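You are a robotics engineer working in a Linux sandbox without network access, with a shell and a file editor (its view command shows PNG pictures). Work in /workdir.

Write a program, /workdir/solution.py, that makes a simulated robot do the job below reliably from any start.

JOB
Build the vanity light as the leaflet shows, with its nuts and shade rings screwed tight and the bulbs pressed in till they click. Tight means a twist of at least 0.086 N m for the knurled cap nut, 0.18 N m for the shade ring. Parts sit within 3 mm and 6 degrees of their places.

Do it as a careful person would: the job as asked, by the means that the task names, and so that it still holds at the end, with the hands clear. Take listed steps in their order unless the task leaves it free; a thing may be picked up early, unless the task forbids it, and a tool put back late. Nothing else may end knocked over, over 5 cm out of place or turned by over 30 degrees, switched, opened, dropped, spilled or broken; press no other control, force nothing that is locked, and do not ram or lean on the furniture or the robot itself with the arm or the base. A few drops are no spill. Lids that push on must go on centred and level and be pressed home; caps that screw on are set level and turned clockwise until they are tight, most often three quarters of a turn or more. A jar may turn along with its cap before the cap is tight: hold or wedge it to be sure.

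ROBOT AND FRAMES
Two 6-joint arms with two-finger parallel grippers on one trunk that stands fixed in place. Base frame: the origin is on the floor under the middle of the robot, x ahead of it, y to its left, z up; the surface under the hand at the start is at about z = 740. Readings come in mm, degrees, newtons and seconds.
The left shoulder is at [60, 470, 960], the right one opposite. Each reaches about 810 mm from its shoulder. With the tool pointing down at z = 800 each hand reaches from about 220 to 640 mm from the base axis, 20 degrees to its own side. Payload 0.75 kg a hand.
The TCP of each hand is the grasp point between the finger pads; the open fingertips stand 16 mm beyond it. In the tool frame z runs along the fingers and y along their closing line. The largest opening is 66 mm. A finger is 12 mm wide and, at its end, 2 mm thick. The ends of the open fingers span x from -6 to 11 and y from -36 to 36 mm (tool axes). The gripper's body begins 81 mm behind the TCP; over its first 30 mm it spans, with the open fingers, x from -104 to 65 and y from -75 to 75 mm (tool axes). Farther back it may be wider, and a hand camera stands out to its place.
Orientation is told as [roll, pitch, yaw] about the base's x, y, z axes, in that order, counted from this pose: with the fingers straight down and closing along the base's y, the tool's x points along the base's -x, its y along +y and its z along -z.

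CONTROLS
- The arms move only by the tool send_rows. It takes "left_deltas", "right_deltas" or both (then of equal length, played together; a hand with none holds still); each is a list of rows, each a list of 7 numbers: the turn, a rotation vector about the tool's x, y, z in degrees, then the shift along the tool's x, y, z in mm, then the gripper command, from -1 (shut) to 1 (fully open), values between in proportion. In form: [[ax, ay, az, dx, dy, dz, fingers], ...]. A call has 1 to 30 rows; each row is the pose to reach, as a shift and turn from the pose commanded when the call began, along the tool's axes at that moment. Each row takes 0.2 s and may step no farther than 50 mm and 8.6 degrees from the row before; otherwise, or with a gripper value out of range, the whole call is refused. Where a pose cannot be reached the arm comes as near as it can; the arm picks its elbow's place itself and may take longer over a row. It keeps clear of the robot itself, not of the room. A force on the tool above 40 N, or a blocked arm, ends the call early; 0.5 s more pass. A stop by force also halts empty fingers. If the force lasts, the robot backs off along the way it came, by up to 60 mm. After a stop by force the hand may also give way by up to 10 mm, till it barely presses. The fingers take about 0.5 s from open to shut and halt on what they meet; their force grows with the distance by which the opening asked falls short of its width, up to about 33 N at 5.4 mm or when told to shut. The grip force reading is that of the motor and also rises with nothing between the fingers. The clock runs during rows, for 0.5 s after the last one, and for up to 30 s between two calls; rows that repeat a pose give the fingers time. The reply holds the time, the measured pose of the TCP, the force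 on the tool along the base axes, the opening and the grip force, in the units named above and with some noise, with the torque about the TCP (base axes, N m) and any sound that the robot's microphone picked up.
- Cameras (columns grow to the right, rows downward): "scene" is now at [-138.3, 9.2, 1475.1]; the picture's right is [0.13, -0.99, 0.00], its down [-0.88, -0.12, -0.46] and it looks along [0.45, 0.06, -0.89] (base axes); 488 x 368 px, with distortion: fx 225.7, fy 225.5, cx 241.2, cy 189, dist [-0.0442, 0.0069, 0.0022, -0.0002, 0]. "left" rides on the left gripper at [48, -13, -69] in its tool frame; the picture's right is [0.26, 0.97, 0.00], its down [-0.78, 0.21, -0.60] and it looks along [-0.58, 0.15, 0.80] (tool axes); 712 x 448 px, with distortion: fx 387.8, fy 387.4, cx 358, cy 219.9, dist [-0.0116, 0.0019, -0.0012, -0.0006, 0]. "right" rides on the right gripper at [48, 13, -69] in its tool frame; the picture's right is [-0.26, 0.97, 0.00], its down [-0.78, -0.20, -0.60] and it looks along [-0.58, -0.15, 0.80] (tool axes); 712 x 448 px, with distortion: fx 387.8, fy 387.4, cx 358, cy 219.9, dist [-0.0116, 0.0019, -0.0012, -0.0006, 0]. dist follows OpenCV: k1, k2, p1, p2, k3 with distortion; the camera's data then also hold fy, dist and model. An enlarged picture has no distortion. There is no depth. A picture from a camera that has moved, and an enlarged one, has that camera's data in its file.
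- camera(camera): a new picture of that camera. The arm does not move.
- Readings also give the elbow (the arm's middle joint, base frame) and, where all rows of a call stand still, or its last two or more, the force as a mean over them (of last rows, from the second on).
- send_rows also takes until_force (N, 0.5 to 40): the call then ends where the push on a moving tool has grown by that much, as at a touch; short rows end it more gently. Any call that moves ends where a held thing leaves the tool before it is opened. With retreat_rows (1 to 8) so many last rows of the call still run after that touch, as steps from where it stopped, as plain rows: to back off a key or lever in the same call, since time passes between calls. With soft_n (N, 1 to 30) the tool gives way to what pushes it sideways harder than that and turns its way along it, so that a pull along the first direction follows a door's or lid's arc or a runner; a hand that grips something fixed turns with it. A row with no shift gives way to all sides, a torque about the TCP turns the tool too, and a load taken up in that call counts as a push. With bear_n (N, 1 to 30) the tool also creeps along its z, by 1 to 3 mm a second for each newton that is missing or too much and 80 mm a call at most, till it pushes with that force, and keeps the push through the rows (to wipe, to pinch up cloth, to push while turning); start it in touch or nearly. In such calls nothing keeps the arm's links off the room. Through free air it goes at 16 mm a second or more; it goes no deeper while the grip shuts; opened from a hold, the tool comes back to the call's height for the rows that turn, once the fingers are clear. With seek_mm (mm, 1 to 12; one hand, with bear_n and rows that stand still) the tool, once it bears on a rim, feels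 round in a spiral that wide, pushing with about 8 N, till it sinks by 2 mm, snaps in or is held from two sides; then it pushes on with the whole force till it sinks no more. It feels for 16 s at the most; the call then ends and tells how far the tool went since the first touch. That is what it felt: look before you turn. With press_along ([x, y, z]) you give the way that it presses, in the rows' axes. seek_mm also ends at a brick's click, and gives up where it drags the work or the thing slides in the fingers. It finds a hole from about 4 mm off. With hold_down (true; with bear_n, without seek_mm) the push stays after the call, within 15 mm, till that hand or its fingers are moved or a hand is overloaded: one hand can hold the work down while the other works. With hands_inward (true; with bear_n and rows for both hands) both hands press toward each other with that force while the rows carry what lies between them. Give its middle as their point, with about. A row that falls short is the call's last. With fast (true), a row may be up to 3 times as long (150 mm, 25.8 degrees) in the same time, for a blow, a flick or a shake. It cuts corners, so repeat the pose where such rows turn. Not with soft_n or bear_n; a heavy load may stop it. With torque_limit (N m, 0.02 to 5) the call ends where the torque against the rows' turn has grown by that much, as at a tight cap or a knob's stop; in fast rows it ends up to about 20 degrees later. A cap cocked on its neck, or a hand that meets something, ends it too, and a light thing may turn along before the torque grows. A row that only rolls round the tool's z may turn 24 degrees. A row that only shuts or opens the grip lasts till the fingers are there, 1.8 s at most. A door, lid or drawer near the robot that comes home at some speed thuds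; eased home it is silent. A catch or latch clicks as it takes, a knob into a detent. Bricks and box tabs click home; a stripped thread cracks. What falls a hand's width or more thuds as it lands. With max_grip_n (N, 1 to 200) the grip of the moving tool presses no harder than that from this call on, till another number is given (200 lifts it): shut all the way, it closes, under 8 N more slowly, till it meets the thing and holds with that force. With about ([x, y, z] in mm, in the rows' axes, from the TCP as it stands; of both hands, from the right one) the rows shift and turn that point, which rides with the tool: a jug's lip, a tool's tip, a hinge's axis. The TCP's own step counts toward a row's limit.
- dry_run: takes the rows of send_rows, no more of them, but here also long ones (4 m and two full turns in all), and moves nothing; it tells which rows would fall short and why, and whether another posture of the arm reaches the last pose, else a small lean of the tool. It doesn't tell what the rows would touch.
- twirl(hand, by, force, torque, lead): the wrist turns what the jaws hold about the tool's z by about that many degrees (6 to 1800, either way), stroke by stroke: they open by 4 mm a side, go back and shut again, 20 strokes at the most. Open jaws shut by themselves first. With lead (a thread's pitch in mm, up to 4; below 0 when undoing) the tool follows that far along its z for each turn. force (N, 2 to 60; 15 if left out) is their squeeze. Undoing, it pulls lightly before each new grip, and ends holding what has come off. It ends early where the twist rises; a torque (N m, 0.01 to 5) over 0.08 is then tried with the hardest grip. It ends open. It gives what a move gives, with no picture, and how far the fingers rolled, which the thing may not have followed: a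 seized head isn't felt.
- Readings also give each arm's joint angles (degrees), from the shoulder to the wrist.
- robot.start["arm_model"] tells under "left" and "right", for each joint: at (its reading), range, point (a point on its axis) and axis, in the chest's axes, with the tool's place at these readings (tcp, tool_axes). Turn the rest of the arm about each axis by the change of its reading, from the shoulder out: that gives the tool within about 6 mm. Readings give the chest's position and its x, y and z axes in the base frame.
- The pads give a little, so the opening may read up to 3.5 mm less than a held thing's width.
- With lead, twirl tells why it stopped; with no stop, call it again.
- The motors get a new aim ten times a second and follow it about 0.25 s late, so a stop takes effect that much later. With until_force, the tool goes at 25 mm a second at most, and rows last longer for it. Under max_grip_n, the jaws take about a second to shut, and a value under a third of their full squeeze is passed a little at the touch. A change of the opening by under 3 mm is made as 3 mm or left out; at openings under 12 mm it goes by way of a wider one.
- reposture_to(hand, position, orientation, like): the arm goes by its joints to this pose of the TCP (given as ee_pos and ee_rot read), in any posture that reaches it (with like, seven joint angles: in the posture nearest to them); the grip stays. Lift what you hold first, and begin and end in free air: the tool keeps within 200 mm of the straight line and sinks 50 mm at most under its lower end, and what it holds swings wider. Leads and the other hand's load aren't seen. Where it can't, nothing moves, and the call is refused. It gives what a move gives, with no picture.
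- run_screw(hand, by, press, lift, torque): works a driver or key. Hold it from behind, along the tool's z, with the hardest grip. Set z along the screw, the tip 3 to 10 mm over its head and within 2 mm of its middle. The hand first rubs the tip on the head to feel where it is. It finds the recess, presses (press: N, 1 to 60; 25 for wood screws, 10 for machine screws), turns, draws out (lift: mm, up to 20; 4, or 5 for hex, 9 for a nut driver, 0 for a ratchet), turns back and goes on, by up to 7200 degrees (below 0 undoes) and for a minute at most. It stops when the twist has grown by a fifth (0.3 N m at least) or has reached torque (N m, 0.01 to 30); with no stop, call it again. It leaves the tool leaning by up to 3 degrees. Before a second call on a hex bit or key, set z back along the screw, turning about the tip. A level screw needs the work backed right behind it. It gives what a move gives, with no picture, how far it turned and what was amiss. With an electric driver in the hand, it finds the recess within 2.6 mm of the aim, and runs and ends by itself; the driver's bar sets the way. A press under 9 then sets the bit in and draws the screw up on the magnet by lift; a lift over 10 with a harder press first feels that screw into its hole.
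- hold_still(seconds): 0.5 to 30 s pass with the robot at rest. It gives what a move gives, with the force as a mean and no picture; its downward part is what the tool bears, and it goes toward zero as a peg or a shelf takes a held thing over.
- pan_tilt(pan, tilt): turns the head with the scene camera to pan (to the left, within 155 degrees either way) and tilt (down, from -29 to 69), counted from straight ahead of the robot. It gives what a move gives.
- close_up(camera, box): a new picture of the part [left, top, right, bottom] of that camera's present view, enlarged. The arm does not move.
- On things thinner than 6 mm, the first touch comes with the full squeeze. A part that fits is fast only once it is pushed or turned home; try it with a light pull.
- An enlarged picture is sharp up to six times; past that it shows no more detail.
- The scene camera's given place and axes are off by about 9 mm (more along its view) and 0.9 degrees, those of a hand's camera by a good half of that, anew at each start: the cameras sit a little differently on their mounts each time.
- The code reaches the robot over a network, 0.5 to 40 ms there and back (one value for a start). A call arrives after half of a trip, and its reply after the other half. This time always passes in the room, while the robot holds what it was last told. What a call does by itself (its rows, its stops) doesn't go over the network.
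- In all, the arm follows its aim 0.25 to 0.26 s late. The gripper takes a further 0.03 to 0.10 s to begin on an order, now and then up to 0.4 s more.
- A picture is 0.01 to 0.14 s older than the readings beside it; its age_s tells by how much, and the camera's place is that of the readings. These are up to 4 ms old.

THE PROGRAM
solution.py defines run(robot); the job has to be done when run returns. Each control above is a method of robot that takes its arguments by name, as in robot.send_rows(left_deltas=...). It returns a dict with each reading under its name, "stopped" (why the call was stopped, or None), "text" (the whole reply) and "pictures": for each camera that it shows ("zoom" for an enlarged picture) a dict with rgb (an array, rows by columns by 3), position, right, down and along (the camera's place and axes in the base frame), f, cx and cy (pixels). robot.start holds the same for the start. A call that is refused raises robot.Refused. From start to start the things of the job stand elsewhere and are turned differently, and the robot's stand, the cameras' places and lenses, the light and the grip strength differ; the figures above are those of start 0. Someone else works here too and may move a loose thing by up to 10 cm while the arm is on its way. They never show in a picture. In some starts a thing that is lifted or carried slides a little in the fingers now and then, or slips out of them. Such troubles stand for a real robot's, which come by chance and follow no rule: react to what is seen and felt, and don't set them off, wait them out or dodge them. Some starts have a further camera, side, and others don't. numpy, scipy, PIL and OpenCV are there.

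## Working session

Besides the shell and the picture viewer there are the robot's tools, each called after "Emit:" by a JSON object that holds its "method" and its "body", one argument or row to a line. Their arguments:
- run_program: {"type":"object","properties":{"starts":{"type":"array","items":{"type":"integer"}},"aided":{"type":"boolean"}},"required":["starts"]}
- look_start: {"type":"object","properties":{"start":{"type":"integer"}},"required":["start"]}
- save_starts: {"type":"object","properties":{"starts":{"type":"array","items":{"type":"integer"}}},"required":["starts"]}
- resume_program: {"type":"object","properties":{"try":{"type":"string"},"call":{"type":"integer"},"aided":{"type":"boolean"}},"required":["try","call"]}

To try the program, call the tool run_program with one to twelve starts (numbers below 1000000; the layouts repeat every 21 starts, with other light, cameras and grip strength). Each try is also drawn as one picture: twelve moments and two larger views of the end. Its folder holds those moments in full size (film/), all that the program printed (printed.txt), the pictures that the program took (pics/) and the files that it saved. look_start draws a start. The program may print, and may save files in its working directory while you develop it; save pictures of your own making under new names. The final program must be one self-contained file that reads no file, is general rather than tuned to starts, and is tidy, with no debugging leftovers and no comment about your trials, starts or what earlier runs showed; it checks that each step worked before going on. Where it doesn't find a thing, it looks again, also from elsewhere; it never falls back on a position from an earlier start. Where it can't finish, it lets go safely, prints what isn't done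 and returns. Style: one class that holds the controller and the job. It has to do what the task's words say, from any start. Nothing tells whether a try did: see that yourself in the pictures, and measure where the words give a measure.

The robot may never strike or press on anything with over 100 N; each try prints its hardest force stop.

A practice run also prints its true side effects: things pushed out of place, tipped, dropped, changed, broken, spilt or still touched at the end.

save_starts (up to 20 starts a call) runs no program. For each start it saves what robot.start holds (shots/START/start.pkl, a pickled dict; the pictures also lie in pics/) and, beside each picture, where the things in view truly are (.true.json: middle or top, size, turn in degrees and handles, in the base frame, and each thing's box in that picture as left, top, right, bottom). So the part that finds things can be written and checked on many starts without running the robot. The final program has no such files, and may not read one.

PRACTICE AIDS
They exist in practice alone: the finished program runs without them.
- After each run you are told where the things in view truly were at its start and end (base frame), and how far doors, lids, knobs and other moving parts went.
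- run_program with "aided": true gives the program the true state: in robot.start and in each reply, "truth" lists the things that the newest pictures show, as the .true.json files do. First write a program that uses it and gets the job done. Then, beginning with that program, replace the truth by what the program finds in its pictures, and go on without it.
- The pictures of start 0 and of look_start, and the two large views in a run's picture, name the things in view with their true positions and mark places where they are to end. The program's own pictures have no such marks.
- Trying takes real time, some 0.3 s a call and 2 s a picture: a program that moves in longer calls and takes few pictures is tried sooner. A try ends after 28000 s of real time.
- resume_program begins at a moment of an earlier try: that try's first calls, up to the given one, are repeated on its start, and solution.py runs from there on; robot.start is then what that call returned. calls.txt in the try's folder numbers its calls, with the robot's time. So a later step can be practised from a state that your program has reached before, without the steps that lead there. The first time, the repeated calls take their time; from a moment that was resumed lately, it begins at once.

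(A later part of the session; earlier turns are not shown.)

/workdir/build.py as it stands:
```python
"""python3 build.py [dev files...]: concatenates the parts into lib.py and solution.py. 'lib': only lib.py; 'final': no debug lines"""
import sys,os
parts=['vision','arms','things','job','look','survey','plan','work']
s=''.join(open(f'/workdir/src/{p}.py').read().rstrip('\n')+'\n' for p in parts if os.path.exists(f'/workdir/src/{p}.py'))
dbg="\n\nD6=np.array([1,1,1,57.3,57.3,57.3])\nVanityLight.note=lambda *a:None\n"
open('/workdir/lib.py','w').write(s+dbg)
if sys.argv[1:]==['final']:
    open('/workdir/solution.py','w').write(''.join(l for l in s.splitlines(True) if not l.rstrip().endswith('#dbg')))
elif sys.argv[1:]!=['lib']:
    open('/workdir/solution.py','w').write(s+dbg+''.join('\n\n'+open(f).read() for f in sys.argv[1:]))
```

```bash
cd /workdir && python3 build.py d1.py harness.py && sed -n 335,370p src/vision.py && cat src/arms.py && sed -n 1,125p src/things.py
```

```text
def direction_bins(normals):
    return np.round(np.arctan2(normals[:, 1], normals[:, 0]) / (math.pi / 8)).astype(int) % 8


def best_places(score, count, apart, least=0.0):
    """The (row, column) of the highest peaks of a score map."""
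    score, found = score.copy(), []
    for _ in range(count):
        row, column = np.unravel_index(np.argmax(score), score.shape)
        if score[row, column] <= least:
            break
        found.append((row, column))
        score[max(row - apart, 0):row + apart + 1, max(column - apart, 0):column + apart + 1] = -1
    return found


def view_maps(view):
    """The edge maps of a view, at half its size."""
    if not hasattr(view, "maps"):
        view.maps = edge_maps(cv2.resize(view.image, None, fx=0.5, fy=0.5, interpolation=cv2.INTER_AREA), 1)
    return view.maps


def scored_shifts(view, edges, radius, count):
    """The shifts in the picture, up to radius pixels, under which the edge points fit it best, with their scores."""
    r = int(radius / 2) + 1
    corners = np.round(edges.uv / 2 - 0.25).astype(int) - r
    low, high = corners.min(0), corners.max(0) + 2 * r + 1
    maps = view_maps(view)[:, max(low[1], 0):high[1], max(low[0], 0):high[0]]
    before = np.maximum(-low, 0)
    maps = np.pad(maps, [(0, 0), *zip(before[::-1], (high - low - before)[::-1] - maps.shape[1:])], constant_values=0.25)
    score = np.zeros((2 * r + 1,) * 2, np.float32)
    for k, (u, v) in zip(direction_bins(edges.normal), corners - low):
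        score += maps[k, v:v + 2 * r + 1, u:u + 2 * r + 1]
    return [(score[row, column] / len(edges.uv), 2.0 * np.array([column - r, row - r]))
            for row, column in best_places(score, count, 4)]


# ---------------------------------------------------------------- the arms

DOWN = np.diag([-1.0, 1.0, -1.0])
UPPER_ARM, ELBOW_OFFSET, FOREARM, HAND = 300.0, 60.0, 300.0, 199.7
LIMITS = np.radians([[-170, -100, 8, -120, 11, -170], [170, 68.5, 165, 120, 122, 170]])
REACH = 597.0
LEAST_STEP = np.radians([0.05, 0.15, 0.15, 0.05, 0.05, 0.1])
OPENING, FINGERTIP = 66.0, 16.0
# What is unknown about an arm: its joints' zeros, the place of its foot, and that of its fingers.
ARM_SPREAD = np.r_[np.radians([1.0, 1.0, 1.0, 2.5, 2.0, 2.0]), [5, 3, 1], np.radians([0.25] * 3),
                   [0.7, 0.4, 0.8], np.radians([0.3] * 3)]


def spins(axis, angles):
    """Rotations about x, y or z (0, 1, 2), for one angle or many."""
    i, j = (axis + 1) % 3, (axis + 2) % 3
    R = np.zeros(np.shape(angles) + (3, 3))
    R[..., axis, axis] = 1
    R[..., i, i] = R[..., j, j] = np.cos(angles)
    R[..., j, i] = np.sin(angles)
    R[..., i, j] = -R[..., j, i]
    return R


def forward(q):
    """The tool's pose, counted from the shoulder, for one set of joint angles or many."""
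    upper = spins(2, q[..., 0]) @ spins(1, q[..., 1])
    fore = upper @ spins(1, q[..., 2])
    T = np.tile(np.eye(4), q.shape[:-1] + (1, 1))
    T[..., :3, :3] = fore @ spins(2, q[..., 3]) @ spins(1, q[..., 4]) @ spins(2, q[..., 5])
    T[..., :3, 3] = upper @ [ELBOW_OFFSET, 0, UPPER_ARM] + FOREARM * fore[..., 2] + HAND * T[..., :3, 2]
    return T


def jacobian(q):
    """How the tool shifts and turns with each joint."""
    frames, R = [], np.eye(3)
    for axis, angle in zip((2, 1, 1, 2, 1, 2), q):
        R = R @ spins(axis, angle)
        frames.append(R)
    elbow = frames[1] @ [ELBOW_OFFSET, 0, UPPER_ARM]
    wrist = elbow + frames[2][:, 2] * FOREARM
    axes = np.array([frame[:, axis] for frame, axis in zip(frames, (2, 1, 1, 2, 1, 2))])
    levers = wrist + R[:, 2] * HAND - np.array([0 * wrist, 0 * wrist, elbow, wrist, wrist, wrist])
    return np.vstack([np.cross(axes, levers).T, axes.T])


def backward(T):
    """The joint angles for one tool pose or many, and the wrist's distance from the shoulder."""
    wrist = T[..., :3, 3] - HAND * T[..., :3, 2]
    distance = np.linalg.norm(wrist, axis=-1)
    upper, lean = math.hypot(UPPER_ARM, ELBOW_OFFSET), math.atan2(ELBOW_OFFSET, UPPER_ARM)
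    bend = np.arccos(np.clip((distance ** 2 - upper ** 2 - FOREARM ** 2) / (2 * upper * FOREARM), -1, 0.995))
    waist = np.arctan2(wrist[..., 1], wrist[..., 0])
    shoulder = np.arccos(wrist[..., 2] / distance) - np.arctan2(FOREARM * np.sin(bend), upper + FOREARM * np.cos(bend))
    R = np.swapaxes(spins(2, waist) @ spins(1, shoulder + bend), -1, -2) @ T[..., :3, :3]
    return np.stack([waist, shoulder - lean, bend + lean, np.arctan2(R[..., 1, 2], R[..., 0, 2]),
                     np.arccos(np.clip(R[..., 2, 2], -1, 1)), np.arctan2(R[..., 2, 1], -R[..., 2, 0])], -1), distance


def friction(q):
    """How far each joint's command leads it while it turns down (first row) or up (second row)."""
    reach = np.hypot(*forward(q)[:2, 3]) / 460
    return np.radians([[-0.17, -0.25 - 2.2 * reach, -0.8, -0.2, -0.35, -0.25], [0.17, -0.35 * reach, 0.2, 0.2, 0.28, 0.25]])


def camera_mount(side):
    """The hand camera's pose in the tool's frame, as drawn."""
    along = unit([-0.5777, 0.153 * side, 0.8018])
    right = unit(np.cross(along, UP))
    return pose([48, -13 * side, -69], np.c_[right, np.cross(along, right), along])


def fingers(gap, grown=0.0):
    """The ends of both fingers as solids in the tool's frame."""
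    solids = []
    for side in (-1, 1):
        corners = [(x + grown * np.sign(x - 4), side * (gap / 2 + y), z)
                   for z, xs, ys in ((16.0 + grown, (9.2, -0.8), (-grown, 1.65 + grown)),
                                     (-29.0, (18.2, -16.5), (4.4 - grown, 21.6 + grown))) for y in ys for x in xs]
        solids.append(hull(corners, [(0, 1), (2, 6), (1, 5), (0, 4), (0, 2)]))
    return solids


def finger_screens(gap):
    """Solids that cover all of the fingers that the hand's camera sees."""
    roots = [hull([(x, side * (gap / 2 + y), z) for y in (3.5, 26)
                   for x, z in ((19, -29), (-18, -29), (32, -45), (32, -70), (-33, -70))]) for side in (-1, 1)]
    return fingers(gap, 0.8) + roots


def finger_points(gap):
    """Points along the edges of both fingers, in the tool's frame."""
    tip, knuckle, root = ([(x, gap / 2 + y, z) for x in xs for y in ys] for xs, ys, z in (
        ((-0.8, 9.2), (0, 1.65), 16), ((-16.5, 18.2), (4.4, 21.6), -29), ((-33, 32), (4.4, 26), -70)))
    points = np.r_[np.linspace(tip, knuckle, 6), np.linspace(knuckle, root, 3)[1:]].reshape(-1, 3)
    return np.r_[points, points * [1, -1, 1]]


def box_points(xs, ys, zs, step):
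    """A grid of points that fills a box."""
    spans = [np.linspace(low, high, math.ceil((high - low) / step) + 1) for low, high in (xs, ys, zs)]
    return np.stack(np.meshgrid(*spans, indexing="ij"), -1).reshape(-1, 3)


# The finger rail, the camera, the motor's housing and the wrist.
BODY = np.r_[box_points((-22, 22), (-75, 75), (-106, -81), 25), box_points((38, 63), (-24, 24), (-113, -63), 25),
             box_points((-104, -54), (-25, 25), (-148, -98), 25), box_points((-35, 35), (-35, 35), (-200, -130), 35)]


# ---------------------------------------------------------------- the things (each from the middle of its foot)

def arc(radius, height, middle, first, count):
    return [(radius * math.cos(a), middle + height * math.sin(a)) for a in np.radians(np.linspace(first, 90, count))]


def tube(outer, inner, height):
    return lathe([(inner, 0), (outer, 0), (outer, height), (inner, height)], [0, 1, 2, 3], [1])


TABLE, MAT = 740.0, 749.0
SOCKETS, STUDS = (-140.0, 0.0, 140.0), (-70.0, 70.0)
SOCKET_TOP, STUD_TOP, BAR_TOP = 80.0, 49.5, 38.0
SOCKET = lathe([(0, 33.8), (16, 33.8), (16, 78), (14.2, 80), (11.8, 80), (10.4, 78.4), (10.4, 68.2), (0, 68.2)], [1, 2, 5, 6], [1])
STUD = lathe([(0, 33.8), (2.4, 33.8), (2.4, 48.5), (0, 48.5)], [2], [1])
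WOOD, PLATE = block(447.3, 98.5, 0, 15.5), block(398, 46.4, 15.5, 33.8)
FIXTURE = ([(WOOD, pose()), (PLATE, pose())] + [(SOCKET, pose([0, y, 0])) for y in SOCKETS]
           + [(STUD, pose([0, y, 0])) for y in STUDS])
GLOBE = 51.6
SHAPES = {
    "bar": block(410, 56, 0, 22, holes=[(y, 17.0) for y in SOCKETS] + [(y, 3.6) for y in STUDS]),
    "nut": lathe([(0, 0), (8.85, 0)] + arc(8.85, 6.5, 13.5, 0, 8), [1, 2], range(1, 9)),
    "cup": lathe([(16.5, 0), (23, 0), (26.9, 6), (26.9, 17.5), (16.5, 17.5)], [0, 2, 3, 4], [2]),
    "gasket": lathe([(16.7, 0), (25.1, 0), (25.1, 4), (16.7, 4)], [1, 2, 3], [1]),
    "shade": lathe([(17, 0), (30, 0), (42, 6), (51.7, 14), (58.8, 24), (61.4, 33.8), (58.5, 33.8), (55.8, 24), (48.2, 15),
                    (39, 8), (29, 4.4), (17, 4.4)], [0, 5, 11], [2, 3, 4]),
    "ring": tube(22.7, 17.6, 19.6),
    "bulb": lathe([(0, 0), (8.5, 0), (10, 1.5), (10, 12), (13.5, 12), (13.7, 23.7)] + arc(22.5, 22.5, GLOBE, -46.5, 15),
                  [1, 4, 6], [2, 4, 5], [(GLOBE, 22.5)]),
}
BALL = lathe(arc(22.5, 22.5, GLOBE, -90, 13), [], [], [(GLOBE, 22.5)])
STAND = tube(17.5, 11.5, 14)
PEG = tube(24.7, 0.1, 8)


def skin(shape, step):
    """Points on a shape's surface, or for a box on its top and bottom."""
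    if shape.kind == "block":
        low, high = shape.lines.min((0, 1)), shape.lines.max((0, 1))
        return np.concatenate([box_points((low[0], high[0]), (low[1], high[1]), (z, z), step) for z in (low[2], high[2])])
    profile = np.concatenate([np.linspace(p, p + d, math.ceil(np.linalg.norm(d) / step), endpoint=False)
                              for p, d in zip(shape.P, shape.D)])
    return np.concatenate([circle(r, step)[0] * r + UP * z for r, z in profile])


def across(height, pitches, pad=(3.0, FINGERTIP), cost=0.0):
    """Grips across a round part. The point pad (x, z) of the fingers comes to lie at that height of its axis;
    a pitch above zero leans the tool so that its camera is on top."""
    return [Record(T=pose(UP * height, spins(1, math.radians(pitch)) @ DOWN) @ pose([-pad[0], 0, -pad[1]]), cost=cost)
            for pitch in pitches]


def by_tips(pitches):
    """Grips across a flat ring, with the lowest corner of the fingertips just above its foot."""
    shifts = np.clip(0.15 * np.array(pitches), -3, 3)
    return [across(1.2 + (5 - abs(shift)) * math.sin(math.radians(abs(pitch))), [pitch], (4.2 - shift, FINGERTIP))[0]
            for pitch, shift in zip(pitches, shifts)]


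def by_wall(radius, height, lean, cost):
    """Grips on the wall of a dish, from outside, with the camera to either side."""
    return [Record(T=pose([radius, 0, height], spins(1, math.radians(lean)) @ spins(2, side * math.pi / 2) @ DOWN)
                   @ pose([-4, 0, -FINGERTIP]), cost=cost) for side in (1, -1)]


PITCHES = (0, 10, -10, 20, -20, 28, -28, 35, -35, 42, -42, 48, -48)
FLAT = (80, -80, 90, -90, 100, -100, 110, -110, 120, -120, 130, -130)
STEEP = (53, -53, 58, -58, 62, -62, 66, -66, 70, -70)
# In the leaflet's order. posts: where along the fixture the parts go. entry, caught, rest, seat: the heights of a
# part's foot where it meets its post, below which it is safely on it, where it is let go, and where it ends.
# opening, width, least: the fingers' gap on the way to a part, on it, and below which it is gone.
KINDS = {
    "bar": Record(posts=(0.0,), entry=59.5, caught=45.0, rest=16.0, seat=16.0, opening=66, width=55.5, least=50,
                  grips=[Record(T=pose(UP * 22, spins(2, math.pi / 2) @ DOWN), cost=0.0)]),
    "nut": Record(posts=STUDS, entry=STUD_TOP, caught=47.0, rest=43.0, seat=BAR_TOP, opening=32, width=17.0, least=12,
                  grips=across(5, PITCHES) + across(10, PITCHES, cost=1.5) + across(7, STEEP + FLAT, (3, 13), 1.0)),
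    "cup": Record(posts=SOCKETS, entry=SOCKET_TOP, caught=67.0, rest=BAR_TOP, seat=BAR_TOP, opening=66, width=52.5, least=44,
                  grips=across(9, PITCHES) + across(9, STEEP, cost=1.0)),
    "gasket": Record(posts=SOCKETS, entry=SOCKET_TOP, caught=74.0, rest=58.0, seat=55.5, opening=63, width=45.5, least=0,
                     grips=by_tips(PITCHES)),
    "shade": Record(posts=SOCKETS, entry=SOCKET_TOP, caught=68.0, rest=59.5, seat=59.5, opening=20, width=3.6, least=1.0,
                    grips=by_wall(57.3, 23.7, 18, 0.0) + by_wall(55.2, 21.0, 30, 2.0) + by_wall(55.2, 22.0, 42, 6.0)),
    "ring": Record(posts=SOCKETS, entry=SOCKET_TOP, caught=75.5, rest=71.0, seat=64.0, opening=59, width=44.3, least=38,
                   grips=across(8, PITCHES) + across(12, PITCHES[5:] + STEEP, cost=1.5)),
    "bulb": Record(posts=SOCKETS, entry=SOCKET_TOP, caught=76.0, rest=71.0, seat=68.2, opening=58, width=44.0, least=38,
                   grips=across(GLOBE, (0, -10, -20, -30, -37, -44, -51, -58, -65, -77, -90, -102, -114), (3, 8))
                   + across(GLOBE, (30, 40, 50, 60), (3, 8), 6.0)),
}
# grip: the fingertips' height above the foot. pitch in mm a turn, squeeze in N. stop: the growth of the torque that
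# ends a stroke, and tight: the reading that proves the part tight, with the wrist's friction and a margin (N m).
THREADS = {"nut": Record(grip=6.0, pitch=0.8, squeeze=15, stop=0.1, tight=0.17),
           "ring": Record(grip=8.0, pitch=2.5, squeeze=15, stop=0.16, tight=0.28)}
# The ranges of lightness and yellowness that colour_of() gives for each kind.
COLOURS = {"bar": ((-0.6, 0.6), (0.1, 0.7)), "nut": ((-0.75, -0.05), (0, 0.85)), "cup": ((-0.7, 0.45), (0, 0.78)),
           "gasket": ((-1.4, -0.25), (-0.1, 0.65)), "shade": ((0, 0.8), (-0.1, 0.35)), "ring": ((-0.8, 0.3), (0.7, 1.9)),
           "bulb": ((-0.25, 0.7), (0, 0.5))}
# The mat and what is fixed on it, from the fixture's place at the start. The leaflet stands behind the mat.
MAT_SIDES, LEAFLET_SIDES, TABLE_SIDES = ((-160, 180), (-475, 475)), ((252, 420), (-222, 222)), ((-205, 330), (-700, 700))
BESIDE_MAT = ((-110, 130), (525, 590))
ON_MAT = [(STAND, pose([x, 440, 0])) for x in (-75, 10, 95)] + [(PEG, pose([130, y, 0])) for y in (45, 125, 205)]
MAP_CORNER, MAP_SIZE, CELL = np.array([100, -800]), (420, 950), 2.0
SHADES_ON = [Record(kind="shade", T=pose([0, y, KINDS["shade"].seat]), slot=True) for y in SOCKETS]
STAND_OFF, RELAY_COST = 60.0, 8.0
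TILES = ((0, 0, 364, 229), (348, 0, 712, 229), (174, 200, 538, 429))


def cells(X):
    """The cells of the height map that points lie over."""
    return tuple(np.clip(((X[..., k] - MAP_CORNER[k]) / CELL).astype(int), 0, MAP_SIZE[k] - 1) for k in (0, 1))


def overlap(heights, poses, points):
    """For each pose, how deep the lowest of the points that it carries lies in a height map."""
    X = points @ np.swapaxes(poses[..., :3, :3], -1, -2) + poses[..., None, :3, 3]
    return (heights[cells(X)] - X[..., 2]).max(-1)


def inside(X, sides, margin=0.0):
    (x0, x1), (y0, y1) = sides
    return (X[..., 0] > x0 - margin) & (X[..., 0] < x1 + margin) & (X[..., 1] > y0 - margin) & (X[..., 1] < y1 + margin)


def lying(kind, place, heading):
```

```bash
cd /workdir && cat src/look.py src/plan.py
```

```text
    # ------------------------------------------------------------ looking

    def snap(self, arm, box=None):
        """A picture from the hand, or an enlarged part of it."""
        if box is None:
            view = view_of(self.robot.camera(camera=arm.name)["pictures"][arm.name])
        else:
            view = view_of(self.robot.close_up(camera=arm.name, box=[float(v) for v in box])["pictures"]["zoom"])
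        view.arm, view.gap, view.enlarged = arm, arm.gap, box is not None
        view.q = backward(shifted(view.T @ inverse(arm.told_mount), -arm.shoulder))[0]
        return self.placed(view)

    def placed(self, view):
        """Gives a view its camera's pose and what blocks it, by the present calibration."""
        view.tool = self.tool(view.arm, view.q)
        view.T = view.tool @ view.arm.mount
        view.screens = [(solid, view.tool) for solid in finger_screens(view.gap)]
        return view

    def find_mount(self, arm, views):
        """Finds how the camera sits on the hand from where the fingers show."""
        rgb = np.median([view.rgb for view in views], 0).astype(np.uint8)
        still = [Record(**{**vars(view), "T": pose(), "screens": []}) for view in views]
        blend = Record(**{**vars(still[0]), "image": smoothed(rgb)})
        solids = [(solid, inverse(camera_mount(arm.side))) for solid in fingers(views[0].gap)]
        starts = [(score, pose(np.r_[shift * (100 + depth) / blend.f, depth])) for depth in range(-16, 17, 4)
                  for score, shift in scored_shifts(blend, edges_of(blend, [(s, shifted(T, UP * depth)) for s, T in solids]), 90, 2)]
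        fits = [fit_body([blend], solids, T, spread_of(6, 0.6), reaches=(14, 8, 4, 2), prior=pose())
                for _, T in sorted(starts, key=lambda start: -start[0])[:8]]
        fit = fit_body(still, solids, max(fits, key=lambda f: f.score).T, spread_of(5, 0.5), reaches=(4, 2, 2), prior=pose())
        arm.mount = camera_mount(arm.side) @ inverse(fit.T)
        return fit.score

    def pose_of(self, part):
        """Where a part is: on the fixture, in a hand or by itself."""
        arm = next((arm for arm in self.arms if arm.held and arm.held.part is part), None)
        return self.tool(arm) @ arm.held.T if arm else self.fixture @ part.T if part.slot else part.T

    def landmarks(self):
        """What shows the fixture's place exactly, in its frame, and the parts that only hide it."""
        rings = [part for part in self.parts if part.slot and part.slot.done and part.kind == "ring"]
        marks = FIXTURE + [(SHAPES["ring"], part.T) for part in rings]
        return marks, [(SHAPES[part.kind], self.pose_of(part)) for part in self.parts if not any(part is r for r in rings)]

    def fit_fixture(self, view, guesses, spread, radius):
        """The best fit of the fixture within radius pixels of any guessed pose, or None if it is out of sight."""
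        marks, screens = self.landmarks()
        starts = []
        for T in guesses:
            edges = edges_of(view, [(shape, T @ P) for shape, P in marks], screens + view.screens, 7)
            if len(edges.X) >= 25:
                middle, share = edges.X.mean(0), min(1, len(edges.X) / 200) ** 0.3
                starts += [(score * share, shifted(T, on_level(view, project(view, middle) + shift, middle[2]) - middle), T)
                           for score, shift in (scored_shifts(view, edges, radius, 2) if radius > 16 else [(1, 0)])]
        fits = [fit_body([view], marks, start, spread, screens, (12, 8, 4, 2), T)
                for _, start, T in sorted(starts, key=lambda start: -start[0])[:4]]
        return max(fits, key=lambda fit: fit.score * min(1, fit.count / 200) ** 0.3, default=None)

    def sight_fixture(self, view, least=25):
        """Fits the fixture near where it is expected, and learns from that. Tells whether it was there,
        or None if too little of it is in sight."""
        J, scatter = self.sighting_model(view)
        spread = 3 * (J @ self.doubt @ J.T + scatter)
        edges = edges_of(view, [(shape, self.fixture @ T) for shape, T in FIXTURE], view.screens, 10)
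        rows = normal_rows(view, edges, self.fixture[:3, 3])
        radius = min(2 * math.sqrt(((rows @ spread) * rows).sum(1).max(initial=0)), 70)
        yaws = (0, -0.05, 0.05) if spread[5, 5] > 0.04 ** 2 else (0,)
        fit = self.fit_fixture(view, [moved(self.fixture, [0, 0, 0, 0, 0, yaw]) for yaw in yaws], spread, radius)
        if fit is None or fit.count < least:
            self.note('    fixture hidden')  #dbg
            return None
        if fit.score < 0.42:
            self.note('    fixture not seen %.2f n%d' % (fit.score, fit.count))  #dbg
            return False
        self.calibrate(view, fit)
        return True

    def fit_part(self, view, kind, guesses, spread, slack, screens=(), tries=3, reaches=(8, 5, 3, 2)):
        """The best fit of a part to a view, from the likeliest of the guessed poses and their shifts by up to slack mm."""
        shape, starts, screens = SHAPES[kind], [], list(screens)
        for T in guesses:
            middle = carry(T, shape.middle)
            edges, scale = edges_of(view, [(shape, T)], screens + view.screens), carry(inverse(view.T), middle)[2] / view.f[0]
            for score, shift in scored_shifts(view, edges, slack / scale, 2) if len(edges.X) > 10 else []:
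                starts.append((score * len(edges.X) ** 0.15, pose(middle + view.T[:3, :2] @ shift * scale, T), pose(middle, T)))
        fits = [fit_body([view], [(shape, pose(-shape.middle))], start, spread, screens, reaches, prior)
                for _, start, prior in sorted(starts, key=lambda start: -start[0])[:tries]]
        fit = max(fits, key=lambda fit: fit.score * fit.count ** 0.15, default=Record(T=guesses[0] @ pose(shape.middle), score=0.0, count=0))
        fit.T = fit.T @ pose(-shape.middle)
        return self.judged(fit, view, kind, screens)

    @staticmethod
    def judged(fit, view, kind, screens):
        """Gives a fit its worth, which also counts its colour and how much of the part shows."""
        shape = SHAPES[kind]
        fit.kind, fit.view, fit.place = kind, view, carry(fit.T, shape.middle)
        step = 5 * max(np.linalg.norm(fit.place - view.T[:3, 3]) - 0.5 * min(shape.size, 100), 40) / view.f[0]
        fit.share = fit.count / len(outline(shape, carry(inverse(fit.T), view.T[:3, 3]), step)[0])
        colour, (low, high) = colour_of(view, shape, fit.T, screens + view.screens), np.transpose([*COLOURS[kind], (-0.9, 9)])
        odd = np.linalg.norm(colour - np.clip(colour, low, high))
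        near = np.linalg.norm(fit.place - view.T[:3, 3]) < 220
        shown = min(1, fit.share / (0.45 if kind == "bar" else 0.65) * (1 + 0.3 * near))
        fit.worth = fit.score * shown ** 0.6 / (1 + (odd / (0.9 if near else 0.3)) ** 2)
        return fit

    def sight_load(self, view):
        """Measures how the part lies in the fingers. Tells whether that is nearly as it was thought."""
        held = view.arm.held
        kind, was = held.part.kind, held.T
        axes = np.kron(np.eye(2), view.tool[:3, :3])
        spread = axes @ spread_of([2.5, 1.0, 2.5], [2.5, 5, 2.5]) @ axes.T
        guesses = [view.tool @ pose([3, 0, 12], spins(1, angle)) @ pose([-3, 0, -12]) @ held.T for angle in (0, -0.15, 0.15)]
        fit = self.fit_part(view, kind, guesses, spread, 6, tries=4)
        self.note('    load %.2f n%d' % (fit.score, fit.count), difference(inverse(view.tool) @ fit.T, held.T) * D6, 'at', (inverse(view.tool) @ fit.T)[:3, 3], 'gap', view.gap)  #dbg
        if fit.score > 0.3:
            held.T = inverse(view.tool) @ fit.T
        elif kind == "gasket":
            held.part.T, view.arm.held = view.tool @ held.T, None
            self.forget(held.part)
            raise Hitch("the gasket is not in the fingers")
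        return degrees_between(was[:3, 2], held.T[:3, 2]) < 10

    # ------------------------------------------------------------ planning

    def standing(self, without=None):
        """The parts that are in no hand."""
        return [part for part in self.parts if part is not without and not any(arm.held and arm.held.part is part for arm in self.arms)]

    def relief(self, parts):
        """Height maps of the table with these parts: one with room for the fingers, one with room for the hand."""
        solids = self.in_the_way(parts) + [(shape, self.mat @ T) for shape, T in ON_MAT if shape is PEG]
        heights = np.full(MAP_SIZE, TABLE, np.float32)
        (front, back), width = LEAFLET_SIDES
        for (xs, ys), z in [(MAT_SIDES, MAT)] + [(((x, back), width), MAT + 1.8 * (x - front)) for x in range(front, back - 20, 8)]:
            corners = carry(self.mat, [(xs[i], ys[j], 0) for i, j in ((0, 0), (0, 1), (1, 1), (1, 0))])
            cv2.fillConvexPoly(heights, np.column_stack(cells(corners)[::-1]).astype(np.int32), z)
        for shape, T in solids:
            if not hasattr(shape, "skin"):
                shape.skin = skin(shape, 3.5)
            X = carry(T, shape.skin)
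            np.maximum.at(heights, cells(X), X[:, 2])
        tight, wide = (cv2.dilate(heights, cv2.getStructuringElement(cv2.MORPH_ELLIPSE, (n, n))) for n in (5, 13))
        return Record(tight=tight, wide=wide)

    def effort(self, arm, poses, opening, ground):
        """How awkward it is for the arm to take the tool through poses (an array: steps, choices, 4, 4).
        The first step is where the work is done."""
        q, distance = self.joints(arm, poses)
        able = ((q > LIMITS[0]) & (q < LIMITS[1])).all((0, -1)) & (distance < REACH).all(0) & (np.ptp(q[..., 5], axis=0) < 1)
        q, distance, poses = q[0, able], distance[:, able], poses[:, able]
        touch = np.maximum(overlap(ground.tight, poses, finger_points(opening)), 0).max(0, initial=0)
        knock = np.maximum(overlap(ground.wide, poses, BODY) + 8, 0).max(0, initial=0)
        lean = np.degrees(np.arccos(np.clip(-poses[0, :, 2, 2], -1, 1)))
        cost = np.full(able.shape, np.inf)
        cost[able] = (np.maximum(distance[0] - 530, 0) ** 2 / 400 + np.maximum(distance.max(0) - 575, 0) / 6 + (lean / 28) ** 2
                      + np.maximum(0.6 - q[:, 4], 0) * 10 + 0.7 * abs(q[:, 3]) + 0.25 * abs(q[:, 5]) + np.maximum(abs(q[:, 5]) - 2.6, 0) * 10
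                      + np.where(touch < 14, touch, 4 * touch) + 0.7 * knock + np.maximum(knock - 10, 0) * 3)
        return cost

    def stances(self, arm, kind, P, grips, ground, rises=None):
        """For each grip, the cost of the best way to hold a part at P, and the part's pose spun for that way.
        The hand comes along its fingers; with rises, it also comes down from those heights."""
        angles = np.radians(np.arange(0, 360, 180 if kind == "bar" else 10))
        spun = np.array([P @ pose(R=R) for R in spins(2, angles)])
        T = (spun[:, None] @ np.array([grip.T for grip in grips])).reshape(-1, 4, 4)
        steps = [T, T @ pose([0, 0, -25]), T @ pose([0, 0, -STAND_OFF])] + [pose(UP * rise) @ T for rise in rises or ()]
        cost = self.effort(arm, np.array(steps), KINDS[kind].opening, ground).reshape(len(angles), -1)
        return cost.min(0), spun[cost.argmin(0)]

    def slot_options(self, arm, kind, grips, ground):
        spec, options = KINDS[kind], []
        for slot in self.slots:
            if slot.kind == kind and slot.part is None:
                cost, poses = self.stances(arm, kind, self.fixture @ pose([0, slot.y, spec.rest]), grips, ground,
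                                           [spec.entry - spec.rest + 25])
                options.append(Record(cost=1.3 * cost, poses=poses, slot=slot))
        return options

    def resting_places(self, kind, arms, ground, lie=False):
        """Free places within reach of these arms, as poses of a part that stands or lies there."""
        X, room = [], []
        for sides, level in [(MAT_SIDES, MAT)] + [(BESIDE_MAT, TABLE)] * (kind == "bulb"):
            X.append(carry(self.mat, box_points(*sides, (level - MAT,) * 2, 12)))
            room.append(cv2.distanceTransform((abs(ground.tight - level) < 2).astype(np.uint8), cv2.DIST_L2, 5)[cells(X[-1])] * CELL)
        X, room = np.concatenate(X), np.concatenate(room) - {"bulb": 45, "bar": 100}.get(kind, SHAPES[kind].size)
        if kind == "bulb":
            room = np.minimum(room, (carry(inverse(self.mat), X)[:, 0] - TABLE_SIDES[0][0] - 90) / 2)
        far = np.array([np.linalg.norm((X - arm.shoulder)[:, :2], axis=1) for arm in arms])
        cost = (np.maximum(abs(far - 400) - 90, 0) ** 2).sum(0) / 2000 + np.maximum(30 - room, 0) / 4 + 1e3 * (room < 6)
        places = []
        while len(places) < (2 if lie else 4) and cost.min() < 100:
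            places.append(X[np.argmin(cost)])
            cost[np.linalg.norm(X - places[-1], axis=1) < 50] = np.inf
        if lie:
            return [lying(kind, place, heading) for place in places for heading in np.arange(8) * math.pi / 4]
        return [pose(place, self.mat) for place in places]

    def relay_options(self, arm, kind, grips, ground):
        """Places where the arm can put a part down so that it, or the other arm, takes it from there to a slot."""
        options, own = [], KINDS[kind].grips
        lie = kind == "bulb" or min(lean_of(grip.T) for grip in grips) > 74
        tips = np.array([pose() if lie else tipped(kind, grip) for grip in grips])
        grips = [Record(T=tip @ grip.T) for tip, grip in zip(tips, grips)]
        for taker in self.arms:
            onward = np.min([option.cost for option in self.slot_options(taker, kind, own, ground)], 0) + [g.cost for g in own]
            useful = [grip for grip, cost in zip(own, onward) if cost < 40]
            for P in self.resting_places(kind, (arm, taker), ground, lie) if useful else ():
                then = (self.stances(taker, kind, P, useful, ground)[0] + onward[onward < 40]).min()
                if then < 60:
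                    cost, poses = self.stances(arm, kind, P, grips, ground, [30])
                    options.append(Record(cost=cost + then + RELAY_COST, poses=poses @ tips, slot=None))
        return options

    def cheapest(self, arm, part, grips, before, early, beat=np.inf):
        """The best grip and goal, given what each grip has cost before: a slot, or else a place on the way.
        A part that is taken early goes to a place that stays in reach when the shades are on."""
        ground = self.relief(self.standing(part) + (SHADES_ON if early else []))
        chosen = np.flatnonzero(before < before.min() + 20)
        grips, before = [grips[k] for k in chosen], before[chosen]
        options = [] if early else self.slot_options(arm, part.kind, grips, ground)
        if before.min() + RELAY_COST + 2 < min([beat] + [(option.cost + before).min() for option in options]):
            options += self.relay_options(arm, part.kind, grips, ground)
        if not options:
            return Record(cost=np.inf)
        option = min(options, key=lambda option: (option.cost + before).min())
        k = np.argmin(option.cost + before)
        return Record(cost=option.cost[k] + before[k], grip=chosen[k], goal=option.poses[k], slot=option.slot)

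    def grip_costs(self, arm, part, ground):
        grips = KINDS[part.kind].grips
        cost, poses = self.stances(arm, part.kind, part.T, grips, ground)
        return cost + [grip.cost + 3 * part.failed.count(k) + 2 * len(part.failed) for k, grip in enumerate(grips)], poses

    def plan_pick(self, parts, early):
        """Which of these parts to take next, with which arm and how."""
        choices, best = [], Record(cost=np.inf)
        for part in parts:
            ground = self.relief(self.standing(part))
            choices += [(arm, part, *self.grip_costs(arm, part, ground)) for arm in self.arms]
        for arm, part, cost, poses in sorted(choices, key=lambda choice: choice[2].min()):
            if cost.min() < best.cost:
                way = self.cheapest(arm, part, KINDS[part.kind].grips, cost, early, best.cost)
                if way.cost < best.cost:
                    best = Record(cost=way.cost, arm=arm, part=part, grip=way.grip, P=poses[way.grip], way=way)
        return best

    def shut_in(self):
        """The loose rings that would be much harder to take once the shades are on."""
        rings = []
        for ring in self.loose("ring"):
            others = [part for part in self.standing(ring) if part.kind != "shade"]
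            now, later = (min(self.grip_costs(arm, ring, self.relief(parts))[0].min() for arm in self.arms)
                          for parts in (self.standing(ring), others + SHADES_ON))
            if later > now + RELAY_COST:
                rings.append(ring)
        return rings

    def perched(self):
        """The bulbs whose globes lie so near the mat's edge that they may roll off it."""
        return [bulb for bulb in self.loose("bulb") if not bulb.failed and -28 < self.past_mat(carry(bulb.T, UP * GLOBE))[0] < 8]

    def loose(self, kind):
        return [part for part in self.parts if part.kind == kind and not part.slot]

    def lookout(self, arm, hover, slot):
        """A pose near the one over a post, from which the post's place can be told best."""
        marks, screens = self.landmarks()
        marks, post = [(shape, self.fixture @ T) for shape, T in marks], carry(self.fixture, [0, slot.y, KINDS[slot.kind].entry])
        load, ground = SHAPES[slot.kind], self.relief(self.standing())
        screens = [(shape, T) for shape, T in screens if not np.allclose(T, self.pose_of(arm.held.part))]
        sideways = [np.zeros(3)] + [spins(2, k * math.pi / 4)[:, 0] * way for way in (45, 90) for k in range(8)]
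        best = (np.inf, shifted(hover, UP * 30))
        for shift in [side + UP * rise for side in sideways for rise in (25, 55)]:
            way = np.array([shifted(hover, shift * [t, t, 1]) for t in (1, 0.5, 0)])
            cost = self.effort(arm, way[:, None], arm.gap, ground)[0] / 30 + np.linalg.norm(shift) / 250
            if cost < best[0] and overlap(ground.tight, way @ arm.held.T, skin(load, 12)).max() < -10:
                view = Record(**{**vars(arm.lens), "T": way[0] @ arm.mount})
                hidden = screens + [(load, way[0] @ arm.held.T)] + [(solid, way[0]) for solid in finger_screens(arm.gap)]
                rows = normal_rows(view, edges_of(view, marks, hidden, 10), post)
                doubt = np.linalg.inv(rows.T @ rows / 8 + np.linalg.inv(spread_of(2, 0.5)))
                best = min(best, (cost + math.sqrt(doubt[0, 0] + doubt[1, 1]), way[0]), key=lambda pair: pair[0])
        return best[1]

    def over_post(self, slot, height):
        """An arm, and a pose for it with the fingertips at that height of a post and the last joint's axis
        through the post there, as upright as the reach allows."""
        point = carry(self.fixture, [0, slot.y, height])
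        arm = self.nearest_arm(point)
        bearing = math.atan2(*(point - arm.shoulder)[1::-1])
        for lean in np.radians(np.arange(0, 25, 0.5)):
            T = pose(point, spins(2, bearing) @ spins(1, -lean) @ DOWN) @ pose([0, 0, -FINGERTIP]) @ moved(pose(), arm.error[12:])
            if self.joints(arm, T)[1] < 590:
                return arm, T
        raise Hitch("the fixture is out of reach")
```

```bash
cd /workdir && cat src/work.py
```

```text
    # ------------------------------------------------------------ taking and putting down

    def sight_part(self, arm, part, P):
        """Measures a loose part from close by. Returns its pose, spun as nearly like P as can be."""
        view, kind = self.snap(arm), part.kind
        self.sight_fixture(view, least=120)
        place = carry(P, (BALL if kind == "bulb" else SHAPES[kind]).middle)
        guesses = [P @ pose([0, y, 0]) for y in range(-160, 161, 20)] if kind == "bar" else [P] + self.rests(kind, place, 12)
        fit = self.fit_part(view, kind, guesses, self.spread_at_rest(kind, place), 18, self.in_the_way(self.standing(part)), tries=5)
        self.note('    part %.2f %.2f n%d' % (fit.worth, fit.score, fit.count), difference(fit.T, P)[:3], 'axis', fit.T[:3, 2], 'z %.1f' % fit.T[2, 3])  #dbg
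        if fit.worth < 0.42:
            self.phantoms.append((kind, place))
            self.forget(part)
            raise Hitch(f"the {kind} is not where it was")
        part.T = fit.T
        return fit.T if kind == "bar" else pose(fit.T[:3, 3], swing(P[:3, 2], fit.T[:3, 2]) @ P[:3, :3])

    def pick(self, parts, early=False):
        """Takes the handiest of these parts. If it lies otherwise than was thought, the grip is planned anew."""
        for _ in range(4):
            plan = self.plan_pick(parts, early)
            if plan.cost > 150:
                raise Hitch(f"no {parts[0].kind} can be reached")
            arm, part, spec = plan.arm, plan.part, KINDS[plan.part.kind]
            grip = spec.grips[plan.grip].T
            self.note('PICK', part.kind, arm.name, 'cost %.1f' % plan.cost, 'grip', plan.grip, plan.P[:3, 3], self.told(arm, plan.P @ grip), 'to', plan.way.slot.y if plan.way.slot else plan.way.goal[:2, 3])  #dbg
            self.fly(arm, plan.P @ grip @ pose([0, 0, -STAND_OFF]), spec.opening)
            P, parts = self.sight_part(arm, part, plan.P), [part]
            if degrees_between(P[:3, 2], plan.P[:3, 2]) < 8 and np.linalg.norm(P[:3, 3] - plan.P[:3, 3]) < 20:
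                break
        T = P @ grip
        if self.joints(arm, T)[1] > REACH + 3:
            raise Hitch(f"the {part.kind} is out of reach")
        part.failed.append(plan.grip)
        self.go(arm, T @ pose([0, 0, -32]), T, pace=0.5)
        self.settle(arm, T, [3, 0, FINGERTIP], 2.2, tries=2)
        got = self.pinch(arm, T) if part.kind == "gasket" else self.grip(arm, 0) or abs(arm.gap - spec.width) < 4.5
        self.note('    gap', arm.gap)  #dbg
        if not got or arm.gap < spec.least:
            self.let_go(arm, spec.opening)
            raise Hitch(f"the fingers missed the {part.kind}")
        held = inverse(self.tool(arm)) @ P
        arm.held = Record(part=part, T=shifted(held, [0, -(held @ grip @ pose([3, 0, FINGERTIP]))[1, 3], 0]), early=early, misses=0)
        self.go(arm, self.tool(arm, self.raised(arm, self.tool(arm), 22)), pace=0.3)
        if part.kind == "gasket":
            self.grip(arm, 47.7)
        part.failed.pop()

    def pinch(self, arm, T):
        """Closes on a gasket. The grip force tells it from the post under it and from the air over it,
        and the height is changed till it is met."""
        for _ in range(5):
            high = self.tool(arm)[2, 3] - T[2, 3]
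            if high < -1.2:
                self.go(arm, shifted(T, UP * 10), shifted(T, UP * 3), pace=0.4)
            if abs(high) > 1.2:
                self.go(arm, T, pace=0.2)
            self.grip(arm, 44.5)
            force = self.reply[arm.name + "_grasp_force"]
            self.note('    pinch', self.tool(arm)[2, 3] - T[2, 3], arm.gap, force)  #dbg
            if 1.5 < force and arm.gap < 47.5:
                return True
            T = pose([*T[:2, 3], self.tool(arm)[2, 3] + (2.2 if force > 1.5 else -2.0)], T)
            self.grip(arm, KINDS["gasket"].opening)
        return False

    def let_go(self, arm, opening):
        """Opens the fingers and draws them back."""
        arm.held = None
        if arm.opening != opening:
            self.grip(arm, opening)
        back = self.tool(arm) @ pose([0, 0, -STAND_OFF])
        self.go(arm, self.tool(arm) @ pose([0, 0, -20]), self.tool(arm, self.raised(arm, back, 1)), pace=0.6)

    def deliver(self, arm):
        """Takes the held part to its post, or to a place from which it can be taken there."""
        held = arm.held
        way = self.cheapest(arm, held.part, [Record(T=inverse(held.T))], np.zeros(1), held.early)
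        if way.cost > 150:
            way = self.way_down(arm)
        self.note('DELIVER', held.part.kind, 'cost %.1f' % way.cost, way.slot.y if way.slot else way.goal[:2, 3], self.told(arm, way.goal @ inverse(held.T)))  #dbg
        if way.slot:
            self.insert(arm, way.slot, inverse(self.fixture) @ way.goal)
        else:
            self.put_down(arm, way.goal)

    def way_down(self, arm):
        """A free place for the held part that needs the least turn of the hand."""
        kind, P = arm.held.part.kind, self.pose_of(arm.held.part)
        places = self.resting_places(kind, [arm], self.relief(self.standing()), kind == "bulb")
        if not places:
            raise Hitch(f"there is no room for the {kind}")
        goal = min(places, key=lambda T: degrees_between(T[:3, 2], P[:3, 2]))
        return Record(cost=0, slot=None, goal=pose(goal[:3, 3], swing(P[:3, 2], goal[:3, 2]) @ P[:3, :3]))

    def put_down(self, arm, goal):
        held = arm.held
        self.fly(arm, shifted(goal, UP * 25) @ inverse(held.T))
        view = self.snap(arm)
        self.sight_fixture(view, least=120)
        if self.sight_load(view):
            self.go(arm, shifted(goal, UP * 6) @ inverse(held.T), shifted(goal, UP * -1.5) @ inverse(held.T), pace=0.3, free=False)
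            self.note('    put down', difference(self.pose_of(held.part), goal) * D6)  #dbg
            P = self.pose_of(held.part)
            held.part.T = pose([*P[:2, 3], MAT], swing(P[:3, 2], UP) @ P[:3, :3]) if goal[2, 2] > 0.8 else pose([*P[:2, 3], goal[2, 3]], goal)
            self.let_go(arm, KINDS[held.part.kind].opening)

    # ------------------------------------------------------------ mounting

    def insert(self, arm, slot, spun):
        """Lowers the held part onto its post, lets go and checks that it sits there."""
        spec, held = KINDS[slot.kind], arm.held

        def at(height):
            return self.fixture @ pose([0, slot.y, height], spun) @ inverse(held.T)

        self.fly(arm, self.lookout(arm, at(spec.entry + 4), slot))
        view = self.snap(arm)
        if self.sight_fixture(view) is False:
            self.unsettle_fixture(15, 4)
            return self.look_at_fixture(arm)
        if not self.sight_load(view):
            return
        hover = at(spec.entry + 3.5)
        self.go(arm, pose([*hover[:2, 3], max(view.tool[2, 3] - 10, hover[2, 3] + 12)], hover), hover, pace=0.6)
        self.settle(arm, hover, held.T[:3, 3], 0.6 if slot.kind == "nut" else 1.0)
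        height = self.lower(arm, at, spec)
        if height > spec.caught and (held.misses or height < spec.entry - 5):
            way = (-self.tool(arm)[2, :3]).tolist()
            self.follow((arm, [(None, None)] * 3), free=False, bear_n=4, seek_mm=3, press_along=way)
            height = self.pose_of(held.part)[2, 3] - MAT
            self.note('    sought %.1f' % height, (inverse(self.fixture) @ self.pose_of(held.part))[:2, 3] - [0, slot.y])  #dbg
            if spec.rest + 4 < height < spec.caught:
                self.go(arm, shifted(self.tool(arm), UP * (spec.rest - height)), pace=0.25, free=False)
        self.unsettle_fixture(0.7, 0.15)
        if height > spec.caught:
            held.misses += 1
            self.go(arm, at(spec.entry + 15), pace=0.4)
            raise Hitch(f"the {slot.kind} did not go onto its post")
        held.part.T, held.part.slot, slot.part = pose([0, slot.y, height], spun), slot, held.part
        self.let_go(arm, spec.opening)
        self.check_seat(arm, slot, spec.rest if slot.kind in ("nut", "ring", "bulb") else spec.seat)
        slot.done = slot.kind not in ("nut", "ring", "bulb")

    def lower(self, arm, at, spec):
        """Lowers the held part in steps, as long as it follows. Returns the height of its foot."""
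        for goal in [level for level in (spec.entry - 6, spec.entry - 16) if level > spec.rest + 2] + [spec.rest - 1]:
            self.go(arm, at(goal), pace=0.25, free=False)
            height = goal + self.tool(arm)[2, 3] - at(goal)[2, 3]
            self.note('    lower to %.1f: %.1f' % (goal, height), (inverse(self.fixture) @ self.pose_of(arm.held.part))[:2, 3], self.reply[arm.name + '_force'])  #dbg
            if height > goal + 3.5 or self.reply["stopped"]:
                break
        return height

    def check_seat(self, arm, slot, height):
        """Looks whether a part sits on its post at that height. If not, it counts as loose again."""
        view, part, spec = self.snap(arm), slot.part, KINDS[slot.kind]
        self.sight_fixture(view)
        guesses = [self.fixture @ pose([0, slot.y, z], part.T) for z in np.arange(spec.seat, spec.entry + 1, 5)]
        fit = self.fit_part(view, slot.kind, guesses, spread_of([1, 1, 4], [3, 3, 1]), 2, self.in_the_way(self.standing(part)))
        found = inverse(self.fixture) @ fit.T
        self.note('    seat %.2f %.2f n%d' % (fit.worth, fit.score, fit.count), found[:3, 3] - [0, slot.y, 0], 'tilt %.1f' % degrees_between(found[:3, 2], UP), 'want', height)  #dbg
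        part.T = pose([0, slot.y, height], part.T if slot.kind == "bar" else None)

    def roll(self, arm, rows, **options):
        """Plays rows of (roll in degrees, shift along the fingers, opening), which mostly move the last joint alone."""
        aim = arm.aim
        self.take_readings(self.robot.send_rows(**{arm.name + "_deltas": [[0, 0, a, 0, 0, z, 2 * gap / OPENING - 1] for a, z, gap in rows]}, **options))
        angle, shift, arm.opening = rows[-1]
        if not self.reply["stopped"]:
            arm.aim = backward(forward(aim) @ pose([0, 0, shift], spins(2, math.radians(angle))))[0]
            arm.way[5] = angle > 0 if angle else arm.way[5]

    def take_post(self, slot, height, opening, roll):
        """Brings open fingers down round, or onto, the part on a post, with the last joint at roll degrees."""
        for rise in (40, 0):
            arm, T = self.over_post(slot, height)
            q = np.r_[self.joints(arm, T)[0][:5], math.radians(roll)]
            T = self.tool(arm, q)
            if rise:
                self.fly(arm, self.tool(arm, self.raised(arm, T @ pose([0, 0, -rise]), 1)), opening)
                self.sight_fixture(self.snap(arm))
        self.note('POST', slot.kind, slot.y, arm.name, self.told(arm, T))  #dbg
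        return arm, T

    def screw(self, slot):
        """Turns a nut or a ring clockwise, stroke by stroke, till it is tight or the hand has to be set anew."""
        spec, thread = KINDS[slot.kind], THREADS[slot.kind]
        gap = spec.width + 11

        def foot(more=0):
            return max(spec.rest - thread.pitch * (slot.turned + more) / 360, spec.seat)

        arm, T = self.take_post(slot, foot() + thread.grip + 1, gap, -165)
        self.go(arm, T @ pose([0, 0, -18]), T, pace=0.4)
        self.settle(arm, T, [0, 0, FINGERTIP], 0.8)
        while True:
            tips = carry(inverse(self.fixture) @ self.tool(arm), [0, 0, FINGERTIP])
            self.roll(arm, [(0, 0, 0), (0, np.clip(tips[2] - thread.grip - foot(200), 0, 3), 0)], max_grip_n=thread.squeeze)
            self.note('    shut', arm.gap, tips, self.reply[arm.name + '_force'], self.reply[arm.name + '_grasp_force'])  #dbg
            if arm.gap < spec.width - 2.5:
                slot.turned += 200
                break
            before = arm.q[5]
            self.roll(arm, [(a, 0, 0) for a in self.sweep(arm, 140)], torque_limit=thread.stop)
            slot.turned += math.degrees(arm.q[5] - before)
            tips = carry(inverse(self.fixture) @ self.tool(arm), [0, 0, FINGERTIP])
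            self.note('    stroke total %.0f' % slot.turned, 'twist %.3f' % self.twist(arm), arm.gap, tips, self.reply[arm.name + '_force'])  #dbg
            if self.reply["stopped"] or self.twist(arm) > 0.7 * thread.tight:
                slot.done = self.tighten(arm, thread) and tips[2] > spec.seat + 1.5
                self.prove(arm, slot)  #dbg
                break
            if not spec.seat + 3 < tips[2] < foot() + thread.grip + 4 or slot.turned > 720 + 360 * (spec.rest - spec.seat) / thread.pitch:
                break
            self.roll(arm, [(0, 0, gap)] + [(a, 0, gap) for a in self.sweep(arm, -165)])
        self.unsettle_fixture(2, 0.5)
        self.roll(arm, [(0, 0, gap)], max_grip_n=200)
        self.let_go(arm, gap)
        if slot.done:
            self.check_seat(arm, slot, spec.seat)
        elif slot.turned > 720 + 360 * (spec.rest - spec.seat) / thread.pitch:
            slot.turned -= 600
            raise Hitch(f"the {slot.kind} does not get tight")

    @staticmethod
    def sweep(arm, end):
        """The rolls, row by row, that take the last joint to an angle."""
        by = end - math.degrees(arm.aim[5])
        return np.linspace(0, by, math.ceil(abs(by) / 23.9) + 1)[1:]

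    def tighten(self, arm, thread):
        """Turns on in small steps with the hardest grip. Tells whether the torque proved the part tight."""
        twists = []
        while arm.aim[5] < math.radians(170):
            self.roll(arm, [(0, 0, 0)] * (not twists) + [(5, 0, 0)], max_grip_n=200)
            twists.append(self.twist(arm))
            self.note('      tighten %.3f' % twists[-1])  #dbg
            if len(twists) > 1 and min(twists[-2:]) > thread.tight:
                return True
            if len(twists) > 3 and np.mean(twists[-3:]) < 0.45 * thread.tight or len(twists) > 24:
                break
        return False

    def twist(self, arm):
        """The torque with which the part resists a clockwise turn."""
        return -float(self.tool(arm)[:3, 2] @ self.reply[arm.name + "_ft_torque"])

    def press(self, slot):
        """Presses a bulb down by its top till it clicks."""
        spec = KINDS["bulb"]
        arm, T = self.take_post(slot, spec.rest + GLOBE + 21.4, 14, 0)
        hover = shifted(T, UP * 6)
        self.go(arm, hover, pace=0.4)
        self.settle(arm, hover, [3, 0, FINGERTIP], 1.0)
        for depth in (3, 7, 11, 15, 19):
            self.go(arm, shifted(T, UP * -depth), pace=0.2, free=False)
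            self.note('    press', depth, difference(self.tool(arm), T) * D6, self.reply[arm.name + '_force'])  #dbg
            if "click" in self.reply["text"] or self.reply["stopped"]:
                break
        self.unsettle_fixture(1, 0.3)
        self.let_go(arm, 14)
        self.grip(arm, OPENING)
        self.check_seat(arm, slot, spec.seat)
        slot.done = True

    # ------------------------------------------------------------ the job

    def advance(self, kind):
        """Takes the next step toward having all parts of a kind mounted."""
        holder = next((arm for arm in self.arms if arm.held), None)
        begun = next((slot for slot in self.slots if slot.part and not slot.done), None)
        if holder:
            self.deliver(holder)
        elif begun:
            (self.press if begun.kind == "bulb" else self.screw)(begun)
        elif self.perched() and kind != "bulb":
            self.pick(self.perched(), early=True)
        elif not self.loose(kind):
            self.search(kind)
        elif kind == "shade" and len(self.loose(kind)) == 3 and self.shut_in():
            self.pick(self.shut_in(), early=True)
        else:
            self.pick(self.loose(kind))

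    def build(self):
        for kind in KINDS:
            hitches = 0
            while not all(slot.done for slot in self.slots if slot.kind == kind):
                try:
                    self.advance(kind)
                except Hitch as hitch:
                    self.note('HITCH', hitch)  #dbg
                    hitches += 1
                    if hitches > 8:
                        raise
```

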